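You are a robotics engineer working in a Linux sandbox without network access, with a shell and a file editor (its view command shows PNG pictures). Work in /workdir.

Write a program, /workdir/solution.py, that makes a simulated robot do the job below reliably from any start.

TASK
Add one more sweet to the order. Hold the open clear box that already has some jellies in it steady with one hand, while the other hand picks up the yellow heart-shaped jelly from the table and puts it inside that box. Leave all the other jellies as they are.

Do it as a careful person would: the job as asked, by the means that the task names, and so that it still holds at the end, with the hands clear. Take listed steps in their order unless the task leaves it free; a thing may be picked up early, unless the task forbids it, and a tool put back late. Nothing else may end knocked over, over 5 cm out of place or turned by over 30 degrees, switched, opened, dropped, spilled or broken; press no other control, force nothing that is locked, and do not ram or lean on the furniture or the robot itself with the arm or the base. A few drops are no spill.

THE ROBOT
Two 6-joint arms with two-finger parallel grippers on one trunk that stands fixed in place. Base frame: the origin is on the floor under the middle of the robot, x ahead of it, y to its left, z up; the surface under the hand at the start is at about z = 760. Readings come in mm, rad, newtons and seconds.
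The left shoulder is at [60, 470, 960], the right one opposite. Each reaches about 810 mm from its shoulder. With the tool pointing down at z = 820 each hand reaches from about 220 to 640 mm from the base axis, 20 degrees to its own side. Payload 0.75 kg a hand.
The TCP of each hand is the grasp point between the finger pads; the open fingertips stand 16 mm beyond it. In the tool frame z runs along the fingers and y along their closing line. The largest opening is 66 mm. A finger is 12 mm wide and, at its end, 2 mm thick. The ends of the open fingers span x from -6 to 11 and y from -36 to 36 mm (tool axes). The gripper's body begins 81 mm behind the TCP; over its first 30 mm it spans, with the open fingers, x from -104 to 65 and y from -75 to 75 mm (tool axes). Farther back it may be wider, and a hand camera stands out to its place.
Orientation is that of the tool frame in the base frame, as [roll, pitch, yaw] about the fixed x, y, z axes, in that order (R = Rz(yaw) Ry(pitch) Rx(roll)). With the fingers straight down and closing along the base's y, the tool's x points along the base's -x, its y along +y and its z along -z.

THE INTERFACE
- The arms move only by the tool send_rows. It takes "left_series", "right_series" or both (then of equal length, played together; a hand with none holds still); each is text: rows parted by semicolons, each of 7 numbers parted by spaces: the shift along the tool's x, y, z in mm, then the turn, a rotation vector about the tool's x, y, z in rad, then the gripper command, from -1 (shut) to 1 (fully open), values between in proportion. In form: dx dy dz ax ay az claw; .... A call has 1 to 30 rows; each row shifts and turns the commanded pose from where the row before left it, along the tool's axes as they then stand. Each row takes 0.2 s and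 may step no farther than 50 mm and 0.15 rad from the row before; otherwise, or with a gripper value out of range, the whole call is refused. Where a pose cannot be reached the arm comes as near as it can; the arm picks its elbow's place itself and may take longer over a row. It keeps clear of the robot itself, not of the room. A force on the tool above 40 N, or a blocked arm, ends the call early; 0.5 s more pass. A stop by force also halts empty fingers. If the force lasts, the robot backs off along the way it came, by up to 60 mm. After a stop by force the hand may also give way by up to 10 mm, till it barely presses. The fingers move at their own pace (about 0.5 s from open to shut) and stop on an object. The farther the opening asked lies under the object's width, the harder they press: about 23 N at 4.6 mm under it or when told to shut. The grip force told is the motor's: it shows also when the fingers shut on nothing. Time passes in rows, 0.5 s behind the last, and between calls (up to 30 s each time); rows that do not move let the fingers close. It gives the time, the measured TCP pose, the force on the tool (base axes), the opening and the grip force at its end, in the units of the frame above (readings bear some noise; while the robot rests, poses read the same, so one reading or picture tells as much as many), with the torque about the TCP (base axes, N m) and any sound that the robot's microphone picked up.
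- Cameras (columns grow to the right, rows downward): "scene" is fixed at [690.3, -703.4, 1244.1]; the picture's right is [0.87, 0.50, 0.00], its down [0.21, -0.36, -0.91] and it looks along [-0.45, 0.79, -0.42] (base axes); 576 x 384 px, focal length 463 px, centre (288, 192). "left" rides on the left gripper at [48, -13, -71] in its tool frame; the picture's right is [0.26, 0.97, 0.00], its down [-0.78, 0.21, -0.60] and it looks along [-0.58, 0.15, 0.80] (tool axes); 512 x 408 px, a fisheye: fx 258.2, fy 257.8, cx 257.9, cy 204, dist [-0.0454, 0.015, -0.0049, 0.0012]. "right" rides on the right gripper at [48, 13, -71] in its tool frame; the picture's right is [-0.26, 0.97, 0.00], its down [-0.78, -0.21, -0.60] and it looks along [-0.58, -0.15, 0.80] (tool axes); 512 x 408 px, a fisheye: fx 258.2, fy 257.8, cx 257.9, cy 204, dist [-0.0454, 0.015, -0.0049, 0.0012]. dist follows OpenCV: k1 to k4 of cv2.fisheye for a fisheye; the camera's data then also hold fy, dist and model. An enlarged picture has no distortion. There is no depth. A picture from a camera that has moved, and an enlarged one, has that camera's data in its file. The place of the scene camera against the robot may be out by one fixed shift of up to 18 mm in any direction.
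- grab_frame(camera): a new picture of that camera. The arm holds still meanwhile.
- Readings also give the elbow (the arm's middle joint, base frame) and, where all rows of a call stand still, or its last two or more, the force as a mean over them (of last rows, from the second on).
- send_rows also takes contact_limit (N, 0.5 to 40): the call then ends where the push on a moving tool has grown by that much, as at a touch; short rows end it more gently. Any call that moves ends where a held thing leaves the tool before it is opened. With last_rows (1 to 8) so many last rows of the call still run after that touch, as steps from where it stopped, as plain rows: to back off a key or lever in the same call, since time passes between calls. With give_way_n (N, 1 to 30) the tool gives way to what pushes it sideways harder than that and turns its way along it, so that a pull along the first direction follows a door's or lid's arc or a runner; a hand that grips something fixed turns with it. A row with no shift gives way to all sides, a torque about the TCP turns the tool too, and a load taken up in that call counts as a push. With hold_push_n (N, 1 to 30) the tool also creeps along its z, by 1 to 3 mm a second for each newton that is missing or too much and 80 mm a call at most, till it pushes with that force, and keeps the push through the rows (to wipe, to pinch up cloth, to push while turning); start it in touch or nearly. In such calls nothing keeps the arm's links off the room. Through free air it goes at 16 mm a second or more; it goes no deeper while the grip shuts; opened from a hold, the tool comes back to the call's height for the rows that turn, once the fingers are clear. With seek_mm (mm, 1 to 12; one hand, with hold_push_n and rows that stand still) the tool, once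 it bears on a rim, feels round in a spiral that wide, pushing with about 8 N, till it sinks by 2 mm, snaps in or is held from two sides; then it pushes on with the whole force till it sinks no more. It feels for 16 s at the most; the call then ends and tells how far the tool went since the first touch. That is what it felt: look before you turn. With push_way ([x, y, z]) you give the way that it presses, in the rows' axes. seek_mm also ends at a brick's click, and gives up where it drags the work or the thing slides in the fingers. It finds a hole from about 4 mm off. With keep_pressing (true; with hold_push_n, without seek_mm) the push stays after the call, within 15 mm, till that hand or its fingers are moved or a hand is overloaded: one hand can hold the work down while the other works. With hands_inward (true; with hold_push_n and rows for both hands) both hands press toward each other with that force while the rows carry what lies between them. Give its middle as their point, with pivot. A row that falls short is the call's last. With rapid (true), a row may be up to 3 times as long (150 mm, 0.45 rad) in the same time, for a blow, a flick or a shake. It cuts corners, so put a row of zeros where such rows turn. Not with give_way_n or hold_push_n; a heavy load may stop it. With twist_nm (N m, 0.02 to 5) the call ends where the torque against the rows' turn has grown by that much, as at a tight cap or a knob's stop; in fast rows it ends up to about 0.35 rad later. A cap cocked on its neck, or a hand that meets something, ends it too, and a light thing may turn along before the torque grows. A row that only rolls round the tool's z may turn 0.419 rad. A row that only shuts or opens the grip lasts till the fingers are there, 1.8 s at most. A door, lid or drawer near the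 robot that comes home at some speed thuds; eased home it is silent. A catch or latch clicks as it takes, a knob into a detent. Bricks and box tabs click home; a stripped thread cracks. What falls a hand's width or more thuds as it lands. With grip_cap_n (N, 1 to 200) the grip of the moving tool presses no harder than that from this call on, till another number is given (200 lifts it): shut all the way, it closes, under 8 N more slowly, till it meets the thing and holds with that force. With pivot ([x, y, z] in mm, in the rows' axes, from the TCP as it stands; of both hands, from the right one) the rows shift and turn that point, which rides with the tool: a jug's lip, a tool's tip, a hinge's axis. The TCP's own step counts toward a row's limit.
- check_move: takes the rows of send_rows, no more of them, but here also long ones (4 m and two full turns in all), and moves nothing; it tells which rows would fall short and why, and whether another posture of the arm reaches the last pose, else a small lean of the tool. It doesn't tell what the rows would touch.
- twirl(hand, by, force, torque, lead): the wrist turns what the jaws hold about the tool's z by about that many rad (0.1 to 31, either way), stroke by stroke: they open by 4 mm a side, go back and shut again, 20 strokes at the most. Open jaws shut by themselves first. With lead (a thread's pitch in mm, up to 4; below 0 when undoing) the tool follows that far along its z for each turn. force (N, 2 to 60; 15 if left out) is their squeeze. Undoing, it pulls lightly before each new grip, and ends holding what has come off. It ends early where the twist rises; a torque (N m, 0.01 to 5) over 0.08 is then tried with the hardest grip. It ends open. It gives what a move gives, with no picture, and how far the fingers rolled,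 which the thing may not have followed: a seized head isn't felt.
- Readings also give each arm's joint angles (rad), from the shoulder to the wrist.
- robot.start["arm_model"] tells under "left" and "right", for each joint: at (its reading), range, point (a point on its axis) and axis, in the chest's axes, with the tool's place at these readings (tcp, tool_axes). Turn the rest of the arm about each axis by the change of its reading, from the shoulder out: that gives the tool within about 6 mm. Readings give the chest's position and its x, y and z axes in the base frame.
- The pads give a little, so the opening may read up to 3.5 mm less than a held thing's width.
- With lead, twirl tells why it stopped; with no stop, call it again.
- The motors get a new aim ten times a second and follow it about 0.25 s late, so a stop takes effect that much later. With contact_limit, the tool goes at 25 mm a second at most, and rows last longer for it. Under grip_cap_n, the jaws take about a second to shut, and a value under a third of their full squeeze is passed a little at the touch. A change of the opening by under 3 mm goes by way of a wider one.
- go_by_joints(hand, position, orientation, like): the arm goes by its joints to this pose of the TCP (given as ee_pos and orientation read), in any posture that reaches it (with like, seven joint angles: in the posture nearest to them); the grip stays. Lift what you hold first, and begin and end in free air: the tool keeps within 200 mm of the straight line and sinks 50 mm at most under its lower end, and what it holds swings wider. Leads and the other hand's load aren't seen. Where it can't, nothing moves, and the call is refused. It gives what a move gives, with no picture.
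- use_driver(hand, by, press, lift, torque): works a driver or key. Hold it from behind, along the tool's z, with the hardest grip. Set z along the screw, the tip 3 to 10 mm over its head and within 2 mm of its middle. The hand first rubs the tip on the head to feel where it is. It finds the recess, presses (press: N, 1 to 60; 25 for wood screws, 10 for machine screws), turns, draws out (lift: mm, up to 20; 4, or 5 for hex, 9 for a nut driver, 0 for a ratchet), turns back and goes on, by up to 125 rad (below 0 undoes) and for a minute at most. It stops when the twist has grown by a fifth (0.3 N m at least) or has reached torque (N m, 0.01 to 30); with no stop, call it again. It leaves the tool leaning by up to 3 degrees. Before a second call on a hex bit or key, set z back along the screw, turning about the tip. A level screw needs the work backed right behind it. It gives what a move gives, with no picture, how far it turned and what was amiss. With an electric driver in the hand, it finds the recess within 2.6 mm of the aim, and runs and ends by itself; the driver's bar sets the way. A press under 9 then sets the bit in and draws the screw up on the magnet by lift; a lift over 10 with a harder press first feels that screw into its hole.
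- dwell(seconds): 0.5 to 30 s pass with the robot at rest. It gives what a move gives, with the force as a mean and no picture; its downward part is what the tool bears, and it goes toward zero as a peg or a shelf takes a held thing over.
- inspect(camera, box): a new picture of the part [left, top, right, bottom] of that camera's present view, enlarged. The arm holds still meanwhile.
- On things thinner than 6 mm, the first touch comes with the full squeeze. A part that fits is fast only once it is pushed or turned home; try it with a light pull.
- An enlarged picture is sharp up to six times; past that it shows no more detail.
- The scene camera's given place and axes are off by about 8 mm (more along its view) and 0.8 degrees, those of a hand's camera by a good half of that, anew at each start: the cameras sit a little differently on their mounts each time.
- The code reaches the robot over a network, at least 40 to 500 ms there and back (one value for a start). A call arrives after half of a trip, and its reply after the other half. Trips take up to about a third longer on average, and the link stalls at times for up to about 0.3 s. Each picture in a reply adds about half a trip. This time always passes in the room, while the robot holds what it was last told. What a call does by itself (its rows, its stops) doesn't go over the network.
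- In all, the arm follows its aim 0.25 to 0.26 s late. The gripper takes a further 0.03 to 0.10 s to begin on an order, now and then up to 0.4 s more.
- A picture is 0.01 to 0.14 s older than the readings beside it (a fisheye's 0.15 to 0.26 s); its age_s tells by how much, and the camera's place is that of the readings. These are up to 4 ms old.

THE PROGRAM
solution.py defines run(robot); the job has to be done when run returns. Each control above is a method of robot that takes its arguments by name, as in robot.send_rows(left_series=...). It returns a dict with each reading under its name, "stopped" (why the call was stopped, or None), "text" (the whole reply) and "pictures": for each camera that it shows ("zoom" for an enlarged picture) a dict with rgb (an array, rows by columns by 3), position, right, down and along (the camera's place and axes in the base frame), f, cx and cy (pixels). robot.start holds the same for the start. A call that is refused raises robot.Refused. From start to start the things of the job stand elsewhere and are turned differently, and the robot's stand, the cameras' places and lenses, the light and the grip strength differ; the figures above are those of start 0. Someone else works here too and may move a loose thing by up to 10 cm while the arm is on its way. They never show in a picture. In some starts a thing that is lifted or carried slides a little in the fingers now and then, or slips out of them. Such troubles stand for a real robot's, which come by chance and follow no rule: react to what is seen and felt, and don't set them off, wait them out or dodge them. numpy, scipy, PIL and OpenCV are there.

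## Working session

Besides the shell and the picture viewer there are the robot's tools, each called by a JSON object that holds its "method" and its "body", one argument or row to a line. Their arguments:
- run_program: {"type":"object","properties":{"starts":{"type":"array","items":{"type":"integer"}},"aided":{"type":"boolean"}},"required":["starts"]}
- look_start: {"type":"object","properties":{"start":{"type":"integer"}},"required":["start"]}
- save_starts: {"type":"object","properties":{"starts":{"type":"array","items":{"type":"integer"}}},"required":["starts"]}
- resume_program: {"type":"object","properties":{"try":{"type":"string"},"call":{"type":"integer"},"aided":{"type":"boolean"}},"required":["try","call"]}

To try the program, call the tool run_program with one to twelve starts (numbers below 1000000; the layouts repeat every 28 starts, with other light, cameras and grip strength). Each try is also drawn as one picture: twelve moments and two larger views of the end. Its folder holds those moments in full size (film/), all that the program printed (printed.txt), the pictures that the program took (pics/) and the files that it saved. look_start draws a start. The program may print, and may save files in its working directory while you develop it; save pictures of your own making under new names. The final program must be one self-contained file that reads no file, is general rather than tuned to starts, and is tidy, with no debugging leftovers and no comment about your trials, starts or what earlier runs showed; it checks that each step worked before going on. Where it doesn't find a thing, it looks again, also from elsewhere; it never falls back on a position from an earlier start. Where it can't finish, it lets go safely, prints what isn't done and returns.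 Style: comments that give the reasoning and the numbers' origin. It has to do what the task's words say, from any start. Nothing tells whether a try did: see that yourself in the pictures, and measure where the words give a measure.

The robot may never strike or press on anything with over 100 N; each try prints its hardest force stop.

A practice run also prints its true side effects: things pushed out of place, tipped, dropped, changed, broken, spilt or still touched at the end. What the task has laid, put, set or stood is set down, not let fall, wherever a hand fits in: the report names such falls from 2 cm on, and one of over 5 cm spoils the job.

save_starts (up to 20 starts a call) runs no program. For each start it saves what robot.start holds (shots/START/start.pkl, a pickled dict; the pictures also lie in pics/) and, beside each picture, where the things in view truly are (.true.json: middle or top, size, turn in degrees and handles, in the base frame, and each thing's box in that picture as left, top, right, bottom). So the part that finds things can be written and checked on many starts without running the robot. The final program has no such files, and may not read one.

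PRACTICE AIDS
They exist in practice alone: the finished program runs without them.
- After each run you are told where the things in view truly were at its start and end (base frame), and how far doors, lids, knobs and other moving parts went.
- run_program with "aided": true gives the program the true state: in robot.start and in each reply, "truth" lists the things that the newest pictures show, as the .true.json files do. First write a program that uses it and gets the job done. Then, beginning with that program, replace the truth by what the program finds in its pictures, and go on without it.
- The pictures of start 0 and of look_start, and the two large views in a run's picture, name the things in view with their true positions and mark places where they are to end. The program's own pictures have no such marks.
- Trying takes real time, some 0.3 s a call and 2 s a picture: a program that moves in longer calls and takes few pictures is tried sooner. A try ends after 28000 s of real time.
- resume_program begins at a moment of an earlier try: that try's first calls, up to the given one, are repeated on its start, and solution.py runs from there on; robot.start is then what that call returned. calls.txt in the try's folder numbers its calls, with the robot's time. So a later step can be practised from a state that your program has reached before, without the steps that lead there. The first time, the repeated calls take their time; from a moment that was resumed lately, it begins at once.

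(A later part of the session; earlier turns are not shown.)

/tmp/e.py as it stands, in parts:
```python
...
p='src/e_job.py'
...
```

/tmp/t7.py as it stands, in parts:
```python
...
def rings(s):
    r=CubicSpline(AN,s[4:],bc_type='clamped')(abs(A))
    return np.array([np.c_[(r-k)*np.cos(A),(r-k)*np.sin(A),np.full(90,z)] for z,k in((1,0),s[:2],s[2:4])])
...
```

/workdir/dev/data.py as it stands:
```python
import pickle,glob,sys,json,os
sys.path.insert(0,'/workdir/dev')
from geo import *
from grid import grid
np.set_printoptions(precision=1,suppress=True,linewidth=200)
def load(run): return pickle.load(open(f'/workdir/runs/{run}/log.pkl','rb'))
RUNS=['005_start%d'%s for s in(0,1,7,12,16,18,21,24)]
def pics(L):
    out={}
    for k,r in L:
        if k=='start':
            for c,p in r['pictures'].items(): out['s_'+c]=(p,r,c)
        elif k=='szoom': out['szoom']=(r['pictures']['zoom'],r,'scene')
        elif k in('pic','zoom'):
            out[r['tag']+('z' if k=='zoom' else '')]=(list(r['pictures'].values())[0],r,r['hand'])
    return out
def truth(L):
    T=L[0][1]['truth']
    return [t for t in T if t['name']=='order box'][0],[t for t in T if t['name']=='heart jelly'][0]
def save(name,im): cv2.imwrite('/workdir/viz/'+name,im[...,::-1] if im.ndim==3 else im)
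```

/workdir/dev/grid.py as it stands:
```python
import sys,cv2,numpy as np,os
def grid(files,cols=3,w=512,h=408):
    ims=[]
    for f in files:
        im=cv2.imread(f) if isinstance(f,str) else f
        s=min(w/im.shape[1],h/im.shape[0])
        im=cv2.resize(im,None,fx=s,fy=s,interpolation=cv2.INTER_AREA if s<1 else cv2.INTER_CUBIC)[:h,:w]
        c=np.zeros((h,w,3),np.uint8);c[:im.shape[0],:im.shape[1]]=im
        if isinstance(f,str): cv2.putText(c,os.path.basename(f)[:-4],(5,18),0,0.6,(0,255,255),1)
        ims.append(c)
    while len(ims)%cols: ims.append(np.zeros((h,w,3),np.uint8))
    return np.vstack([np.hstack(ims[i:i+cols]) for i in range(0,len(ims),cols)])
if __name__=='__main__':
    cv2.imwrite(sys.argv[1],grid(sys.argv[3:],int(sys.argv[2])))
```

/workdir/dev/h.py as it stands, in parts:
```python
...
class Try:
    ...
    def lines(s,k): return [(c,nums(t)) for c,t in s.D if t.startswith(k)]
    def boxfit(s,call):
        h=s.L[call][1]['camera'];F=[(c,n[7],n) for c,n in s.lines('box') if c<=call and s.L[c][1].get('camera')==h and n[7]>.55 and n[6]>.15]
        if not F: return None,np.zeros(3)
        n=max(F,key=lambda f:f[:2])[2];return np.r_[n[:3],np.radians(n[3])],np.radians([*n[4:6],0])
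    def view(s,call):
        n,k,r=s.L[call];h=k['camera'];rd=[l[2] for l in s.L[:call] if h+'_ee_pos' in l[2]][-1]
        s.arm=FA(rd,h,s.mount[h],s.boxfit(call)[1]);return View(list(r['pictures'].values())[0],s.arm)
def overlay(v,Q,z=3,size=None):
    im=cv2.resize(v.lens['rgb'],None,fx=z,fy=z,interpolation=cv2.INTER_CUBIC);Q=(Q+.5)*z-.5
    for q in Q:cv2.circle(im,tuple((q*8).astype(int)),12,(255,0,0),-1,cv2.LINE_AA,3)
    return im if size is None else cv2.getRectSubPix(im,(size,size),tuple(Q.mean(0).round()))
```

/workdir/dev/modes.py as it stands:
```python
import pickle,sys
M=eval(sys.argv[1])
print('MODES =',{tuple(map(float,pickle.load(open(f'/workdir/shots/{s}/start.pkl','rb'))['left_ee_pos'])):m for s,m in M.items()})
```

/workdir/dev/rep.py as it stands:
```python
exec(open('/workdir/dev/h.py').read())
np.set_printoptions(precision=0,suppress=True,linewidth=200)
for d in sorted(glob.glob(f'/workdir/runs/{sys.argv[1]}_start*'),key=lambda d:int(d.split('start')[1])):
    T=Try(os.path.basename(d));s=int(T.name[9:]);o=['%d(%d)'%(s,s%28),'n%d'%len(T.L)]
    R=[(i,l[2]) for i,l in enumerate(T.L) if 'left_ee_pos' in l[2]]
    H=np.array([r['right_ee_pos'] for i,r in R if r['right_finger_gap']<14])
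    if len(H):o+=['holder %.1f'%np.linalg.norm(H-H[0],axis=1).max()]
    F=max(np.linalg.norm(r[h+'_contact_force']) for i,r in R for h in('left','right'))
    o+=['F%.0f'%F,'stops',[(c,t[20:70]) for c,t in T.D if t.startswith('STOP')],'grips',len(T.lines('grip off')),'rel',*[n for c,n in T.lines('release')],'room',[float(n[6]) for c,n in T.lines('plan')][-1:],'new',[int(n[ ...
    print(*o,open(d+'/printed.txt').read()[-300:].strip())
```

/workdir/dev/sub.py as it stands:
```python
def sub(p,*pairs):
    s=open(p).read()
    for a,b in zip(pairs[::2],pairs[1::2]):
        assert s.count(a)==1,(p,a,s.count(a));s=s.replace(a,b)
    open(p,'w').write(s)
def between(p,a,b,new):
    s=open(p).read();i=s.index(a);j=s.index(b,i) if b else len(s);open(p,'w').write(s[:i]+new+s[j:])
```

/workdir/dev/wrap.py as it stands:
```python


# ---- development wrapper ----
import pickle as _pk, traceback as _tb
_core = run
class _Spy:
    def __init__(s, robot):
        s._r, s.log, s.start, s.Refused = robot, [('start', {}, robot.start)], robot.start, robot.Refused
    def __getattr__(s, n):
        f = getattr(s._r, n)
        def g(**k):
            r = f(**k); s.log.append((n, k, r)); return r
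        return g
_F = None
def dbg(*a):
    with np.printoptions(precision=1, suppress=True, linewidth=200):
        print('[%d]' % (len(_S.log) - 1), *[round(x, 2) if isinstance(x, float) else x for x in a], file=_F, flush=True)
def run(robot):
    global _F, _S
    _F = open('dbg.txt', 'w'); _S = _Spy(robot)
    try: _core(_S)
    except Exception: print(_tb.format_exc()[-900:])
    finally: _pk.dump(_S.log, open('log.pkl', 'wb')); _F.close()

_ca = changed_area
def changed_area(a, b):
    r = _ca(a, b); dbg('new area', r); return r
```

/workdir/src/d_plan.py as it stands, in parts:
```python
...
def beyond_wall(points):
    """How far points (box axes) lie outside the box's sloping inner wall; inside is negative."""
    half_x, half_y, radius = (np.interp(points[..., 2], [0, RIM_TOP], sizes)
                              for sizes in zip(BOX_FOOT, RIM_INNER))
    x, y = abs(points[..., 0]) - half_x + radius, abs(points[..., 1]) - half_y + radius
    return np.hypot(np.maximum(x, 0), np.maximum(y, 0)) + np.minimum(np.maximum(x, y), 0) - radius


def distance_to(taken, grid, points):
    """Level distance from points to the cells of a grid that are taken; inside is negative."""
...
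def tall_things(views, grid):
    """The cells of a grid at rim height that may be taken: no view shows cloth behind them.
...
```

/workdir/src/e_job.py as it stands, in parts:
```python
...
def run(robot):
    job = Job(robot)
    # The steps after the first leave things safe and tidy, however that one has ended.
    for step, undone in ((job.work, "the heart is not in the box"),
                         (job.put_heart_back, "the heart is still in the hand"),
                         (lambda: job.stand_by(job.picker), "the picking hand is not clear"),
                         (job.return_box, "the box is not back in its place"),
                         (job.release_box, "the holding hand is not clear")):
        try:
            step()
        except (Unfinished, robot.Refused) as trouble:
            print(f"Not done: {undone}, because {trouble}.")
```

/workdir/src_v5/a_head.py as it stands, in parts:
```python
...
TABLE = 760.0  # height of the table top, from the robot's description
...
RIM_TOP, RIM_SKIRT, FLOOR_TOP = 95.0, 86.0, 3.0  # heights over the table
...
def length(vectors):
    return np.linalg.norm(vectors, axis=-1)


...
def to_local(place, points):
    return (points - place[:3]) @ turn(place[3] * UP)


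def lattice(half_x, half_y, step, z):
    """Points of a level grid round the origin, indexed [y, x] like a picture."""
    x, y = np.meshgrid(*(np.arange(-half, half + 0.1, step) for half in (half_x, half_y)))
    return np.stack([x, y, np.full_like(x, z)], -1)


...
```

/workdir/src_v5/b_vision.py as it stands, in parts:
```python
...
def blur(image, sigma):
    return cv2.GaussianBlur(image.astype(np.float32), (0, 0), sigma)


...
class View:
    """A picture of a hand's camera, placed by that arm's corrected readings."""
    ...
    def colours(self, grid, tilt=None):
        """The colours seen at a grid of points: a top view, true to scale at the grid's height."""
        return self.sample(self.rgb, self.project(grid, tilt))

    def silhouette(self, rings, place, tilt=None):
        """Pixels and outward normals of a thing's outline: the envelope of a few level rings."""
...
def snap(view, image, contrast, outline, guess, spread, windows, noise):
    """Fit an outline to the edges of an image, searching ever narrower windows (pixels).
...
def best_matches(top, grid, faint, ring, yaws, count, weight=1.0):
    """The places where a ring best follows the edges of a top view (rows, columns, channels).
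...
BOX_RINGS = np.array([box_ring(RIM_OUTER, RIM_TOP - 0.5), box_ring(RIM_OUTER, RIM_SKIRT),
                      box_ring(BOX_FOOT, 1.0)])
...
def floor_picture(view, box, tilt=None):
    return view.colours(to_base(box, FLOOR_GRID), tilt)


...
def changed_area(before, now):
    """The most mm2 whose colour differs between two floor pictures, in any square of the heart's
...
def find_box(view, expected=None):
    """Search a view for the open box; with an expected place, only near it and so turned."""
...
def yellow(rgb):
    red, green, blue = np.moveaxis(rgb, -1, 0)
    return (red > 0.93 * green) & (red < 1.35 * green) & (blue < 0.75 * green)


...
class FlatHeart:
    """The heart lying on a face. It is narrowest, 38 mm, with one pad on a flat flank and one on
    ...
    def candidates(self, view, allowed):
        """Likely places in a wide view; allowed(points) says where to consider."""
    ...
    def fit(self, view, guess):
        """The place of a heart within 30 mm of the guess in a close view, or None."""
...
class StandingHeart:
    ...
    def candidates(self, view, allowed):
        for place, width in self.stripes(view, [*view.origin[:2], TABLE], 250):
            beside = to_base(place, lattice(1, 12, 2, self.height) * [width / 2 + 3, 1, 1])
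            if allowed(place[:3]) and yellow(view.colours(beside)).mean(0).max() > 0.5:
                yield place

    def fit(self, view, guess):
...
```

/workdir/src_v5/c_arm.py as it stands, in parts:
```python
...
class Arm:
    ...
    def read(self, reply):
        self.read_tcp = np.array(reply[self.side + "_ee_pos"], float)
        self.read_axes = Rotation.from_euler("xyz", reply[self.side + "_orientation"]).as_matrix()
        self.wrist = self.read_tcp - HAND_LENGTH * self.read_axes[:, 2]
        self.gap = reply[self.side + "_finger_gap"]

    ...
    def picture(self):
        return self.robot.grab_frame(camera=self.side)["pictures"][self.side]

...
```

```bash
cd /workdir && python dev/rep.py 029; grep -v -E '\] (free|rooms)' runs/029_start420/dbg.txt | awk '!(/box/ && $NF<0.5)' | cut -c1-100 | sed -n 1,80p
```

```text
413(21) n70 holder 74.1 F32 stops [] grips 1 rel [12. 65. 26.] room [1.4] new [1204] 
420(0) n79 holder 2.2 F36 stops [] grips 1 rel [ 8. 67. 28.] room [0.78] new [1316] 
423(3) n61 holder 1.6 F35 stops [] grips 1 rel [27. 77. 15.] room [3.99] new [1228] 
430(10) n61 holder 1.3 F31 stops [] grips 1 rel [ 9. 65. 23.] room [1.6] new [1272] 
441(21) n69 holder 73.8 F36 stops [] grips 1 rel [12. 65. 24.] room [1.21] new [1236] 
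442(22) n61 holder 1.5 F37 stops [(53, '2 (left hand): the force on the tool passed its li')] grips 1 rel [ 8. 66. 24.] room [0.92] new [1188] 
446(26) n62 holder 1.3 F33 stops [] grips 1 rel [28. 73. 23.] room [5.61] new [1232] 
469(21) n70 holder 73.6 F35 stops [] grips 1 rel [11. 64. 27.] room [1.15] new [1236] 
[0] mount left [2.8 1.2 6.2] 1.0
[0] mount right [ 3.5  1.5 -3.1] 1.0
[1]  go left [ 340.  235. 1030.] [-0.7 -0.6 -0.1] reach 454.1 65.9
[2] box [ 427.8 -167.2  764.8] [51.1 -1.8 -1.1] 0.86 0.98
[2] box [ 438.4 -107.6  754.6] [140.9   0.3  -3.1] 0.81 0.62
[2] box [ 469.  -150.3  756.3] [141.2   0.1  -0.4] 0.77 0.54
[3]  go right [ 412.2 -154.6 1069.8] [ 0.8 -0.4 -4.8] reach 565.0 65.9
[4] box [ 434.1 -162.7  767.8] [51.2 -2.3 -1.7] 0.77 0.95
[4] box [ 386.9 -124.2  768. ] [51.2 -1.9 -1.4] 0.65 0.73
[5]  go right [ 421.8 -265.7  988.8] [0.1 1.6 0.7] reach 475.6 65.9
[6] box [ 436.5 -160.6  763.9] [50.9 -2.3 -1. ] 0.43 1.0
[7]  go right [ 423.8 -263.6  919.9] [0.5 0.6 2.5] reach 447.5 65.9
[8] box [ 438.  -159.6  761.6] [50.6 -2.2 -0.7] 0.31 1.0
[9]  go right [ 424.5 -262.5  882.6] [-1.2  0.3 -0.6] reach 436.1 65.9
[10] box [ 438.4 -159.3  761.4] [50.4 -2.2 -0.6] 0.23 1.0
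[11]  go right [ 424.8 -262.2  852.4] [0.3 0.  1.6] reach 430.6 65.9
[12] box [ 439.1 -158.9  761. ] [50.3 -2.2 -0.4] 0.23 0.96
[13] fingers right 20.2
[14] fingers right 8.6
[19]  go left [ 396.   -76.6 1033.8] [-0.2  0.7 -4.2] reach 587.5 65.9
[20] box [ 454.7 -126.   764.3] [60.7  3.6 -5.8] 0.87 0.76
[20] plan [ 8.  66.  28.6] [ 3.4 19.2 89.2] 0.8 [-23.4 -19.1   3.1] [15.1 19.1 22. ]
[21]  go left [ 400.  150. 1020.] [ 1.9 -2.3 -0.1] reach 535.9 65.9
[23] heart [458.4 139.9 762.1] 13.4 1.0 0.96 [95.6 34.4 32.2 15.6]
[25]  go left [487.3 119.  991.6] [-0.8  1.8  0.8] reach 587.8 65.9
[27]  go left [458.4 139.9 992.1] [ 0.4 -0.4 -3.6] reach 566.6 65.9
[28] grip 0.0 82.08 0.7 15.05
[28] grip 0.0 -8.31 8.0 23.41
[28] grip 0.0 -97.92 1.97 23.09
[29]  go left [456.9 142.6 925.1] [0.3 0.7 4. ] reach 540.8 65.9
[30] heart [456.5 130.4 763.8] 14.58 1.0 0.97 [96.7 45.6 40.  30. ]
[31]  go left [455.  133.  846.8] [-0.1 -1.3  2.3] reach 526.0 65.9
[32] heart [452.1 129.  762.1] 14.75 1.0 0.99 [98.9 37.8 35.6 22.2]
[33]  go left [450.6 131.6 810.1] [-0.4 -1.7 -0.2] reach 520.8 65.9
[34] heart [449.5 129.3 760.2] 14.61 1.0 0.89 [88.9 44.4 88.9 40. ]
[35]  go left [448.  131.9 783.2] [-0.6  0.3  0.5] reach 515.4 65.9
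[36] heart [447.4 122.7 755.9] 149.83 1.0 0.54 [51.1 54.4 34.4 44.4]
[37] fingers left 65.9
[38]  go left [447.2 132.7 920. ] [ 0.6  1.6 -7.7] reach 537.5 65.9
[39]  go left [ 400.  150. 1020.] [ 0.1 -0.2  2.3] reach 534.8 65.9
[41] heart [459.1 139.7 762.3] 13.42 1.0 0.97 [96.7 34.4 32.2 13.9]
[43]  go left [487.7 119.  991.8] [0.8 0.8 4.2] reach 588.2 65.9
[45]  go left [459.1 139.7 992.3] [ 1.1 -0.8 -4.8] reach 568.5 65.9
[46] grip 0.0 82.1 0.71 15.05
[46] grip 0.0 -8.29 8.0 23.41
[46] grip 0.0 -97.9 1.97 23.09
[47]  go left [457.6 142.4 925.3] [-1.   1.1  4.2] reach 540.2 65.9
[48] heart [456.8 130.2 764. ] 14.16 1.0 0.94 [94.4 47.8 36.7 24.4]
[49]  go left [455.3 132.8 847. ] [-0.1  0.2  2.1] reach 525.9 65.9
[50] heart [452.1 129.  762. ] 14.97 1.0 0.99 [98.9 35.6 37.8 25.6]
[51]  go left [450.6 131.6 810. ] [-0.3 -1.9 -0. ] reach 521.1 65.9
[52] heart [450.1 128.7 761.1] 14.55 1.0 0.88 [86.7 87.8 44.4 38.9]
[53]  go left [448.6 131.3 784.1] [-0.6  1.8 -0.6] reach 514.1 65.9
[54] heart [449.8 128.5 760.8] 14.9 1.0 0.99 [98.9 45.6 38.9 98.9]
[54] grip off [-1.6  1.3 -0.3]
[55] fingers left 31.5
[56]  go left [447.1 133.1 920. ] [-0.5  0.4 -4.7] reach 537.9 28.6
[57] fingers left 28.6
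[58] plan [ 8.  66.  28.1] [ 3.4 19.2 89.2] 0.78 [-24.7 -19.2   2.8] [13.5 19.2 21.8]
[60]  go left [386.2 -73.9 937.7] [0.1 1.4 4.5] reach 587.1 28.6
[61] box [ 455.7 -124.7  764.8] [61.8  2.5 -5.2] 0.4 0.88
[62]  go left [389.4 -76.5 903.6] [ 0.8 -0.4 -2.3] reach 587.5 28.6
[63] box [ 455.7 -124.6  764.7] [62.2  2.5 -5.1] 0.38 0.98
[64]  go left [392.3 -79.5 868.7] [-0.5  2.3 -1. ] reach 586.1 28.6
[65] box [ 456.3 -124.7  764. ] [62.3  2.4 -5. ] 0.28 1.0
[66]  go left [395.8 -82.2 833.3] [ 0.1 -3.3  1.1] reach 586.5 28.6
[67]  go left [398.5 -84.3 803.4] [-0.9  0.7 -0.1] reach 584.8 28.6
[67] release at [ 8.2 67.1 28. ]
[68] fingers left 45.6
[69]  go left [403.4 -86.4 853.3] [-0.  -0.4 -3.6] reach 586.5 45.6
[70]  go left [403.3 -86.8 920. ] [-0.9  1.6 -4.7] reach 587.7 45.6
[71]  go left [ 415.9  -49.3 1042.2] [0.9 0.8 3.5] reach 590.3 65.6
[72] box [ 462.2 -119.6  764. ] [60.8  4.3 -6.6] 0.92 0.85
[72] new area 1316.0
[75]  go left [ 340.  235. 1030.] [1.2 0.1 7.1] reach 455.5 65.6
[76] fingers right 45.9
[77]  go right [ 424.5 -261.2  920. ] [-1.7 -2.2 -4.6] reach 447.5 45.9
[78]  go right [ 340. -235. 1030.] [ 1.  -2.6  2. ] reach 454.0 45.9
```

```bash
cd /workdir && python - <<'EOF'
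exec(open('dev/sub.py').read())
between('src/b_vision.py','        fits = [snap(view, features, contrast, outline, np.array([x, y, guess[2], yaw]),',"        dbg('heart'",'''        matches = best_matches(top, grid, 0.03, self.rings[0], self.yaws, 4)
        fits = [snap(view, features, contrast, outline, np.array([x, y, guess[2], yaw]),
                     np.array([5, 5, 3, 0.3]), per_mm * np.array([4, 3, 2, 2]), 1.3 * per_mm)
                for x, y, _, yaw in [guess, *matches]]
        place, seen, agreement = max(fits, key=lambda fit: fit[1] * fit[2])
''')
EOF
cat > dev/t_fit.py <<'EOF'
exec(open('/workdir/dev/h.py').read())
LAST=[]
def dbg(*a): LAST.append(a)
from multiprocessing import Pool
cv2.setNumThreads(1)
def job(d):
    T=Try(os.path.basename(d));H=T.lines('heart');o=[]
    for (c0,x),(c,y) in zip(H[:4],H[1:5]):
        FlatHeart(False).fit(T.view(c),np.r_[x[:3],np.radians(x[3])]);a=LAST[-1];o.append([100*a[4],a[5][0],length(a[1]-y[:3])])
    return T.name[9:],np.array(o)
with Pool(8) as P: R=P.map(job,sorted(glob.glob('runs/02[5-9]*')))
A=np.array([r[1] for r in R]);print(len(R),'best min',A[:,:,0].min(0),'from guess min',A[:,:,1].min(0),'shift',np.sort(A[:,:,2].ravel())[-5:])
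print([r for r in R if r[0]=='420'])
EOF
OMP_NUM_THREADS=1 python dev/t_fit.py
```

```text
50 best min [85.6 77.8 88.9 77.8] from guess min [37.8 77.8 88.9 77.8] shift [2.5 2.7 3.2 4.1 7.8]
[('420', array([[ 97.8,  46.7,   0.2],
       [ 98.9,  98.9,   0.1],
       [ 88.9,  88.9,   0.1],
       [100. , 100. ,   7.8]]))]
```

```bash
cd /workdir && cat > dev/t_pert.py <<'EOF'
exec(open('/workdir/dev/h.py').read())
LAST=[]
def dbg(*a): LAST.append(a)
from multiprocessing import Pool
cv2.setNumThreads(1)
rng=np.random.default_rng(0)
P=[('plain',lambda x:x),('dark',lambda x:x*.65),('bright',lambda x:x*1.25),('noise6',lambda x:x+rng.normal(0,6,x.shape)),('blur1.3',lambda x:blur(x,1.3)),('warm',lambda x:x*[1.1,1,.88]),('cold',lambda x:x*[.9,1,1.1]),('green',lambda x:x*[.94,1.04,.94]),('desat',lambda x:x-.25*(x-x.mean(2,keepdims=True))),('contrast',lambda x:255*(x/255)**1.3),('flat',lambda x:255*(x/255)**.77)]
def job(d):
    T=Try(os.path.basename(d));H=T.lines('heart');c,x=H[0];h=np.r_[x[:3],np.radians(x[3])];o=[]
    F=sorted({c for c,_ in T.lines('free')});L=[k for k in F if T.L[k][1]['camera']=='left'];cb=[k for k in L if k<c][-1];box=T.boxfit(cb)[0]
    for n,f in P:
        def V(c):
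            v=T.view(c);p=dict(v.lens);p['rgb']=f(p['rgb'].astype(np.float32)).clip(0,255);return View(p,T.arm)
        C=FlatHeart(False).candidates(V(c-1),lambda p:(beyond_wall(to_local(box,p))>8)&(length((p-[60,470,0])[...,:2])<700))
        a=any(length(k[:2]-h[:2])<12 for k in C)
        b=FlatHeart(False).fit(V(c),h+[3,3,0,.5]) is not None
        x3=H[-2][1];e=FlatHeart(False).fit(V(H[-1][0]),np.r_[x3[:3],np.radians(x3[3])]) is not None
        fb=find_box(V(F[1]),T.boxfit(F[1])[0]);fl=find_box(V(cb),box)
        ok=lambda f,k:f is not None and f[2]>.68 and length(f[0][:2]-T.boxfit(k)[0][:2])<8
        ar=changed_area(floor_picture(V(cb),*T.boxfit(cb)),floor_picture(V(L[-1]),*T.boxfit(L[-1])))
        grid = lattice(160, 160, 4, RIM_TOP) + [*h[:2], TABLE]
        cs=[c-1]+[k for k in range(c+1,H[1][0]) if T.L[k][0]=='grab_frame']
        dist=distance_to(tall_things([V(k) for k in cs],grid),grid,h[None,:3])[0]
        if n=='plain': d0=dist
        o.append([a,b,e,ok(fb,F[1]),ok(fl,cb),ar>500,min(dist,90)>min(d0,90)-10,min(dist,90)<min(d0,90)+10])
    return T.name[9:],np.array(o)
with Pool(8) as Q: R=Q.map(job,sorted(glob.glob('runs/02[5-9]*')))
A=np.array([r[1] for r in R]);print('fails of',len(R),': cand zoom close boxR boxL area tall- tall+')
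for i,(n,_) in enumerate(P): print('%9s'%n,(~A[:,i]).sum(0),[r[0] for r in R if not r[1][i].all()][:6])
EOF
OMP_NUM_THREADS=1 timeout 570 python dev/t_pert.py
```

```text
(no output)
```

```bash
cd /workdir && nproc && (OMP_NUM_THREADS=1 OPENBLAS_NUM_THREADS=1 python dev/t_pert.py > dev/pert.txt 2>&1; cat dev/pert.txt)
```

```text
2
Still running in the background as job /tmp/bash_jobs.1000/e2c1397444d3 (pid 8927).
```

```bash
cd /workdir && cat dev/pert.txt
```

```text
fails of 50 : cand zoom close boxR boxL area tall- tall+
    plain [0 0 0 0 3 0 0 0] ['500026', '9130', '3005']
     dark [0 0 0 0 6 0 0 0] ['208', '500026', '9130', '3003', '3005', '3019']
   bright [0 0 1 0 4 0 0 0] ['205', '17003', '500026', '9130', '3005']
   noise6 [0 0 0 0 3 0 0 0] ['500026', '9130', '3005']
  blur1.3 [0 0 0 0 2 0 0 0] ['500026', '9130']
     warm [0 0 0 0 3 0 0 6] ['204', '2314', '500026', '5077', '9130', '3003']
     cold [1 0 0 0 3 0 0 0] ['204', '500026', '9130', '3005']
    green [0 0 0 0 3 0 0 0] ['500026', '9130', '3005']
    desat [0 0 0 1 3 0 0 0] ['500026', '9130', '3005']
 contrast [0 0 0 0 4 0 0 0] ['500026', '9130', '999983', '3005']
     flat [0 0 0 0 3 0 0 0] ['500026', '9130', '3005']
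```

```bash
cd /workdir && for r in 026_start500026 026_start9130 027_start3005; do grep -E '^\[(19|20|21|22)\] (box|free)' runs/$r/dbg.txt | cut -c1-70; done; python - <<'EOF'
exec(open('/workdir/dev/h.py').read())
o=[]
for d in sorted(glob.glob('runs/02[5-9]*')):
    T=Try(os.path.basename(d));c,x=T.lines('heart')[0];t=T.view(c-1).colours(lattice(10,10,2,16)+x[:3]);m=np.median(t,(0,1));o.append((m[0]/m[1],m[2]/m[1],yellow(t).mean()))
print((100*np.sort(o,0)[[0,1,2,25,-3,-2,-1]]).T)
EOF
```

```text
[20] box [485.6 -81.9 767.5] [57.   4.1 -2.6] 0.81 0.81
[20] box [489.7 -55.8 763.8] [56.2  1.8  0.8] 0.74 0.29
[20] box [417.2 -54.6 767.3] [57.9  3.3  0. ] 0.83 0.42
[20] box [ 524.4 -133.6  764.4] [55.7  3.4  2.2] 0.65 0.39
[20] box [385.  -39.2 764.7] [60.2  3.9  1.3] 0.83 0.25
[20] free [485.6 -81.9 767.5] 0.45
[20] box [485.  -83.8 768.3] [57.   3.8 -2.6] 0.83 0.81
[20] box [419.2 -54.5 768.8] [57.5  3.1 -0.4] 0.85 0.46
[20] box [484.3 -47.2 763.8] [54.5  1.8  2.7] 0.69 0.24
[20] box [389.3 -36.7 765.5] [59.   4.   0.7] 0.85 0.27
[20] box [ 431.4 -128.7  765.6] [64.1  4.8  1.5] 0.89 0.18
[20] free [485.  -83.8 768.3] 0.42
[20] box [430.6 -28.3 765.6] [54.   4.1 -3. ] 0.82 0.81
[20] box [361.1  -2.4 768.6] [53.8  2.5 -0.2] 0.82 0.32
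[20] box [473.5 -88.7 765.1] [52.5  3.3  1.3] 0.68 0.31
[20] box [371.5  19.2 759.8] [53.9  0.5 -0.2] 0.81 0.2
[20] box [502.6 -49.1 761.8] [73.7  0.4  0.5] 0.62 0.13
[20] free [430.6 -28.3 765.6] 0.41
[[100.4 104.3 107.4 118.1 127.5 128.1 132.2]
 [ 30.3  30.4  30.6  37.6  48.1  49.   50.2]
 [ 81.8  98.3  99.2 100.  100.  100.  100. ]]
```

```bash
cd /workdir && python - <<'EOF'
exec(open('dev/sub.py').read())
sub('src/b_vision.py','(red > 0.93 * green) & (red < 1.35 * green)','(red > 0.88 * green) & (red < 1.5 * green)')
exec(open('/workdir/dev/h.py').read())
ims=[]
for n in ('026_500026','026_9130','027_3005'):
    T=Try(n);v=T.view(20);box,tilt=T.boxfit(20);print(n,box);f=find_box(v,box)
    grid = lattice(400, 500, 4, 0.0) + [*v.origin[:2], TABLE + RIM_TOP]
    G=best_matches(v.colours(grid)[..., 2:], grid, 10, BOX_RINGS[0], box[3] + np.radians(np.arange(-20, 21, 5)), 5, length(grid[..., :2] - box[:2]) < 100);print(G[0]*[1,1,1,57.3])
    if len(ims)<2: ims.append(overlay(v,v.silhouette(BOX_RINGS,*(f[:2] if f else (G[0],)))[0],1.3))
save('a.png',tile(ims,2,665,530))
EOF
```

```text
026_500026 [485.6 -81.9 767.5   1. ]
    box [489.9 -72.9 765.3] [57.2  5.4 -3.3] 0.8 0.81
    box [435.4 -39.7 764.6] [57.3  5.6 -2.5] 0.82 0.44
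    box [507.1 -33.8 762.4] [56.5  4.9 -1.8] 0.75 0.31
    box [ 542.8 -117.5  760.9] [55.7  5.8 -0.6] 0.65 0.38
    box [ 450.1 -101.5  765.5] [60.5  8.6 -1.4] 0.85 0.19
    free [489.9 -72.9 765.3] 0.45
[481.4 -81.  760.   57. ]
026_9130 [485.  -83.8 768.3   1. ]
    box [490.2 -74.5 766.1] [57.   5.1 -3.4] 0.84 0.81
    box [433.9 -40.5 764.9] [57.1  5.4 -2.4] 0.85 0.44
    box [505.6 -29.1 763. ] [56.9  5.2 -1.3] 0.71 0.23
    box [409.4 -20.  762.4] [58.2  6.4 -2.2] 0.85 0.33
    box [ 447.1 -112.3  765. ] [62.   7.2 -1.1] 0.9 0.15
    free [490.2 -74.5 766.1] 0.42
[481.  -83.2 760.   57. ]
027_3005 [430.6 -28.3 765.6   0.9]
    box [437.6 -21.2 765.6] [53.8  5.1 -4. ] 0.84 0.82
    box [380.3  13.8 766. ] [53.1  4.7 -2.9] 0.82 0.3
    box [489.3 -68.4 762. ] [51.9  6.4 -0.8] 0.68 0.31
    box [361.8 -92.1 761.2] [33.   4.2 -3.2] 0.85 0.1
    box [522.  -20.  762.5] [73.4  4.7 -1.4] 0.6 0.17
    free [437.6 -21.2 765.6] 0.41
[427.7 -28.6 760.   54. ]
```

```bash
cd /workdir && python - <<'EOF'
exec(open('dev/sub.py').read())
sub('src/e_job.py','''        except (Unfinished, robot.Refused) as trouble:
''','''        except Exception as trouble:  # whatever it is, the hands still have to let go
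''')
EOF
cat dev/inject.py; grep -n "\.held" src/*.py dev/inject*.py dev/modes.py; (cat src/[a-e]_*.py; echo "FRAC=(0.1,0.45)"; cat dev/inject.py dev/wrap.py) > solution.py; python -c "import solution"
```

```text
_send = Arm.send
_N = {'n': 0}
def _drop_send(self, rows, **o):
    if self.side == 'left' and self.opening == 0 and 15 < self.gap < 45 and np.abs(rows).max() > 0:
        _N['n'] += 1
        rs = np.random.RandomState(int(self.robot.start['left_ee_pos'][2] * 10) % 1000)
        f = rs.uniform(*FRAC)
        if _N['n'] == 2:
            k = max(1, int(f * (len(rows) - 2)))
            ser = [" ".join("%.5f" % v for v in (*r, -1 if i < k - 2 else 0.17)) for i, r in enumerate(rows[:k])]
            ser += ['0 0 0 0 0 0 0.2'] * 4 + ['0 0 0 0 0 0 -1']
            while ser:
                m = len(ser) % 30 or 30
                self.read(self.robot.send_rows(left_series=';'.join(ser[:m]))); ser = ser[m:]
            dbg('STOP injected drop .........', f, self.tcp, self.gap)
            self.aim, self.slack = self.angles(self.read_tcp, self.read_axes), np.zeros(6)
            return False
    return _send(self, rows, **o)
Arm.send = _drop_send
```

{"method": "run_program", "body": {
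  "starts": [43,47,23,26,45],
  "aided": true
}}

```text
start 43: the program ran to its end; ended at 325 s after 129 calls; force stops 0; side effects: none; picture: runs/030_start43/film.png
truly, at the start (base frame, mm): order box middle [430.0, -147.0, 808.0], turned 55.0 degrees; heart jelly middle [378.0, 133.0, 769.0]; flower jelly middle [367.0, -166.0, 793.0]; swirl jelly middle [367.0, -166.0, 774.0]; shell jelly middle [451.0, -166.0, 794.0]; daisy jelly middle [435.0, -96.0, 792.0]; flower jelly middle [406.0, -136.0, 772.0]; star jelly middle [413.0, -196.0, 773.0]; heart jelly middle [435.0, -96.0, 772.0]; rose jelly middle [453.0, -167.0, 773.0]; ring jelly middle [457.0, -230.0, 774.0]; dahlia jelly middle [483.0, -124.0, 773.0]; barcode sticker middle [540.0, -195.0, 806.0], turned 62.0 degrees; daisy jelly middle [497.0, -198.0, 772.0]; flower jelly middle [527.0, 29.0, 794.0]; flower jelly middle [528.0, -155.0, 772.0]
truly, at the end (base frame, mm): order box middle [431.0, -146.0, 808.0], turned 54.0 degrees; heart jelly middle [386.0, -96.0, 772.0]; flower jelly middle [368.0, -164.0, 793.0]; swirl jelly middle [368.0, -165.0, 774.0]; shell jelly middle [453.0, -165.0, 794.0]; star jelly middle [414.0, -195.0, 773.0]; ring jelly middle [458.0, -229.0, 774.0]; flower jelly middle [408.0, -134.0, 772.0]; rose jelly middle [454.0, -166.0, 773.0]; daisy jelly middle [436.0, -94.0, 792.0]; barcode sticker middle [541.0, -194.0, 806.0], turned 62.0 degrees; dessert fork middle [425.0, -355.0, 764.0], turned 76.0 degrees; daisy jelly middle [499.0, -197.0, 772.0]; heart jelly middle [436.0, -95.0, 772.0]; dahlia jelly middle [485.0, -123.0, 773.0]; flower jelly middle [529.0, -154.0, 772.0]

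start 47: the program ran to its end; ended at 211 s after 80 calls; force stops 0; side effects: none; picture: runs/030_start47/film.png
truly, at the start (base frame, mm): order box middle [430.0, -47.0, 808.0], turned 55.0 degrees; heart jelly middle [315.0, 195.0, 769.0]; flower jelly middle [367.0, -66.0, 793.0]; shell jelly middle [451.0, -66.0, 794.0]; swirl jelly middle [367.0, -66.0, 774.0]; star jelly middle [413.0, -96.0, 773.0]; daisy jelly middle [435.0, 4.0, 792.0]; flower jelly middle [406.0, -36.0, 772.0]; rose jelly middle [453.0, -67.0, 773.0]; ring jelly middle [457.0, -130.0, 774.0]; heart jelly middle [435.0, 4.0, 772.0]; barcode sticker middle [540.0, -95.0, 806.0], turned 62.0 degrees; dahlia jelly middle [483.0, -24.0, 773.0]; daisy jelly middle [497.0, -98.0, 772.0]; flower jelly middle [528.0, -55.0, 772.0]; dessert fork middle [425.0, -255.0, 764.0], turned 76.0 degrees
truly, at the end (base frame, mm): order box middle [431.0, -46.0, 808.0], turned 55.0 degrees; heart jelly middle [387.0, 24.0, 772.0]; dessert fork middle [425.0, -255.0, 764.0], turned 76.0 degrees; flower jelly middle [368.0, -65.0, 793.0]; star jelly middle [414.0, -95.0, 773.0]; ring jelly middle [458.0, -129.0, 774.0]; swirl jelly middle [368.0, -65.0, 774.0]; shell jelly middle [452.0, -65.0, 794.0]; crumpled tissue middle [508.0, -322.0, 772.0]; flower jelly middle [527.0, 129.0, 794.0]; rose jelly middle [454.0, -66.0, 773.0]; barcode sticker middle [541.0, -94.0, 806.0], turned 62.0 degrees; daisy jelly middle [498.0, -97.0, 772.0]; flower jelly middle [407.0, -35.0, 772.0]; ring jelly middle [527.0, 128.0, 774.0]; daisy jelly middle [435.0, 5.0, 792.0]

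start 23: the program ran to its end; ended at 201 s after 83 calls; force stops 1, the hardest at 40 N; side effects: none; picture: runs/030_start23/film.png
truly, at the start (base frame, mm): order box middle [430.0, -47.0, 808.0], turned 55.0 degrees; heart jelly middle [412.0, 184.0, 769.0]; flower jelly middle [367.0, -66.0, 793.0]; swirl jelly middle [367.0, -66.0, 774.0]; star jelly middle [413.0, -96.0, 773.0]; shell jelly middle [451.0, -66.0, 794.0]; flower jelly middle [406.0, -36.0, 772.0]; ring jelly middle [457.0, -130.0, 774.0]; rose jelly middle [453.0, -67.0, 773.0]; daisy jelly middle [435.0, 4.0, 792.0]; dessert fork middle [425.0, -255.0, 764.0], turned 76.0 degrees; daisy jelly middle [497.0, -98.0, 772.0]; heart jelly middle [435.0, 4.0, 772.0]; barcode sticker middle [540.0, -95.0, 806.0], turned 62.0 degrees; dahlia jelly middle [483.0, -24.0, 773.0]; flower jelly middle [528.0, -55.0, 772.0]
truly, at the end (base frame, mm): order box middle [431.0, -47.0, 808.0], turned 55.0 degrees; heart jelly middle [393.0, 27.0, 772.0]; dessert fork middle [425.0, -255.0, 764.0], turned 76.0 degrees; flower jelly middle [368.0, -66.0, 793.0]; star jelly middle [415.0, -96.0, 773.0]; ring jelly middle [458.0, -130.0, 774.0]; swirl jelly middle [368.0, -66.0, 774.0]; shell jelly middle [452.0, -66.0, 794.0]; flower jelly middle [527.0, 129.0, 794.0]; crumpled tissue middle [508.0, -322.0, 772.0]; rose jelly middle [454.0, -67.0, 773.0]; flower jelly middle [408.0, -36.0, 772.0]; daisy jelly middle [499.0, -98.0, 772.0]; barcode sticker middle [542.0, -94.0, 806.0], turned 62.0 degrees; ring jelly middle [527.0, 128.0, 774.0]; order box lid middle [618.0, 125.0, 870.0], turned 118.0 degrees

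start 26: the program ran to its end; ended at 202 s after 82 calls; force stops 0; side effects: none; picture: runs/030_start26/film.png
truly, at the start (base frame, mm): order box middle [480.0, -47.0, 808.0], turned 55.0 degrees; heart jelly middle [386.0, 186.0, 769.0]; flower jelly middle [417.0, -66.0, 793.0]; swirl jelly middle [417.0, -66.0, 774.0]; star jelly middle [463.0, -96.0, 773.0]; shell jelly middle [501.0, -66.0, 794.0]; daisy jelly middle [485.0, 4.0, 792.0]; flower jelly middle [456.0, -36.0, 772.0]; ring jelly middle [507.0, -130.0, 774.0]; heart jelly middle [485.0, 4.0, 772.0]; rose jelly middle [503.0, -67.0, 773.0]; dessert fork middle [475.0, -255.0, 764.0], turned 76.0 degrees; flower jelly middle [577.0, 129.0, 794.0]; daisy jelly middle [547.0, -98.0, 772.0]; barcode sticker middle [590.0, -95.0, 806.0], turned 62.0 degrees; dahlia jelly middle [533.0, -24.0, 773.0]
truly, at the end (base frame, mm): order box middle [481.0, -47.0, 808.0], turned 54.0 degrees; heart jelly middle [436.0, 18.0, 772.0]; dessert fork middle [475.0, -255.0, 764.0], turned 76.0 degrees; flower jelly middle [418.0, -65.0, 793.0]; star jelly middle [464.0, -97.0, 773.0]; swirl jelly middle [418.0, -66.0, 774.0]; ring jelly middle [506.0, -132.0, 774.0]; shell jelly middle [502.0, -67.0, 794.0]; flower jelly middle [458.0, -37.0, 772.0]; rose jelly middle [504.0, -68.0, 773.0]; crumpled tissue middle [558.0, -322.0, 772.0]; flower jelly middle [577.0, 129.0, 794.0]; daisy jelly middle [547.0, -101.0, 772.0]; daisy jelly middle [486.0, 4.0, 792.0]; barcode sticker middle [591.0, -96.0, 806.0], turned 61.0 degrees; ring jelly middle [577.0, 128.0, 774.0]

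start 45: the program ran to its end; ended at 208 s after 83 calls; force stops 0; side effects: none; picture: runs/030_start45/film.png
truly, at the start (base frame, mm): order box middle [430.0, -97.0, 808.0], turned 55.0 degrees; heart jelly middle [414.0, 118.0, 769.0]; flower jelly middle [367.0, -116.0, 793.0]; shell jelly middle [451.0, -116.0, 794.0]; star jelly middle [413.0, -146.0, 773.0]; swirl jelly middle [367.0, -116.0, 774.0]; ring jelly middle [457.0, -180.0, 774.0]; dessert fork middle [425.0, -305.0, 764.0], turned 76.0 degrees; rose jelly middle [453.0, -117.0, 773.0]; flower jelly middle [406.0, -86.0, 772.0]; barcode sticker middle [540.0, -145.0, 806.0], turned 62.0 degrees; daisy jelly middle [435.0, -46.0, 792.0]; daisy jelly middle [497.0, -148.0, 772.0]; heart jelly middle [435.0, -46.0, 772.0]; dahlia jelly middle [483.0, -74.0, 773.0]; flower jelly middle [528.0, -105.0, 772.0]
truly, at the end (base frame, mm): order box middle [431.0, -94.0, 808.0], turned 55.0 degrees; heart jelly middle [393.0, -33.0, 772.0]; flower jelly middle [368.0, -112.0, 793.0]; star jelly middle [415.0, -142.0, 773.0]; swirl jelly middle [368.0, -113.0, 774.0]; shell jelly middle [453.0, -112.0, 794.0]; dessert fork middle [425.0, -305.0, 764.0], turned 76.0 degrees; ring jelly middle [459.0, -176.0, 774.0]; flower jelly middle [408.0, -82.0, 772.0]; rose jelly middle [454.0, -113.0, 773.0]; barcode sticker middle [541.0, -142.0, 806.0], turned 62.0 degrees; daisy jelly middle [499.0, -144.0, 772.0]; daisy jelly middle [436.0, -42.0, 792.0]; heart jelly middle [436.0, -42.0, 772.0]; crumpled tissue middle [509.0, -372.0, 772.0]; dahlia jelly middle [485.0, -69.0, 773.0]
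```

```bash
cd /workdir && cat dev/final.sh && sh dev/final.sh && wc solution.py && grep -nE "dbg|DEV|note\(|truth|imwrite|open\(" solution.py; awk 'length>100' solution.py | wc -l; python -c "import solution; print('ok')"; python -m pyflakes solution.py 2>&1 | head
```

```text
cd /workdir; cat src/[a-e]_*.py | grep -v '^\s*dbg(' | grep -v '# DEV$' > solution.py; python -c "import solution"; wc solution.py
 1086  6769 52645 solution.py
 1086  6769 52645 solution.py
0
ok
python3.13: No module named pyflakes
```

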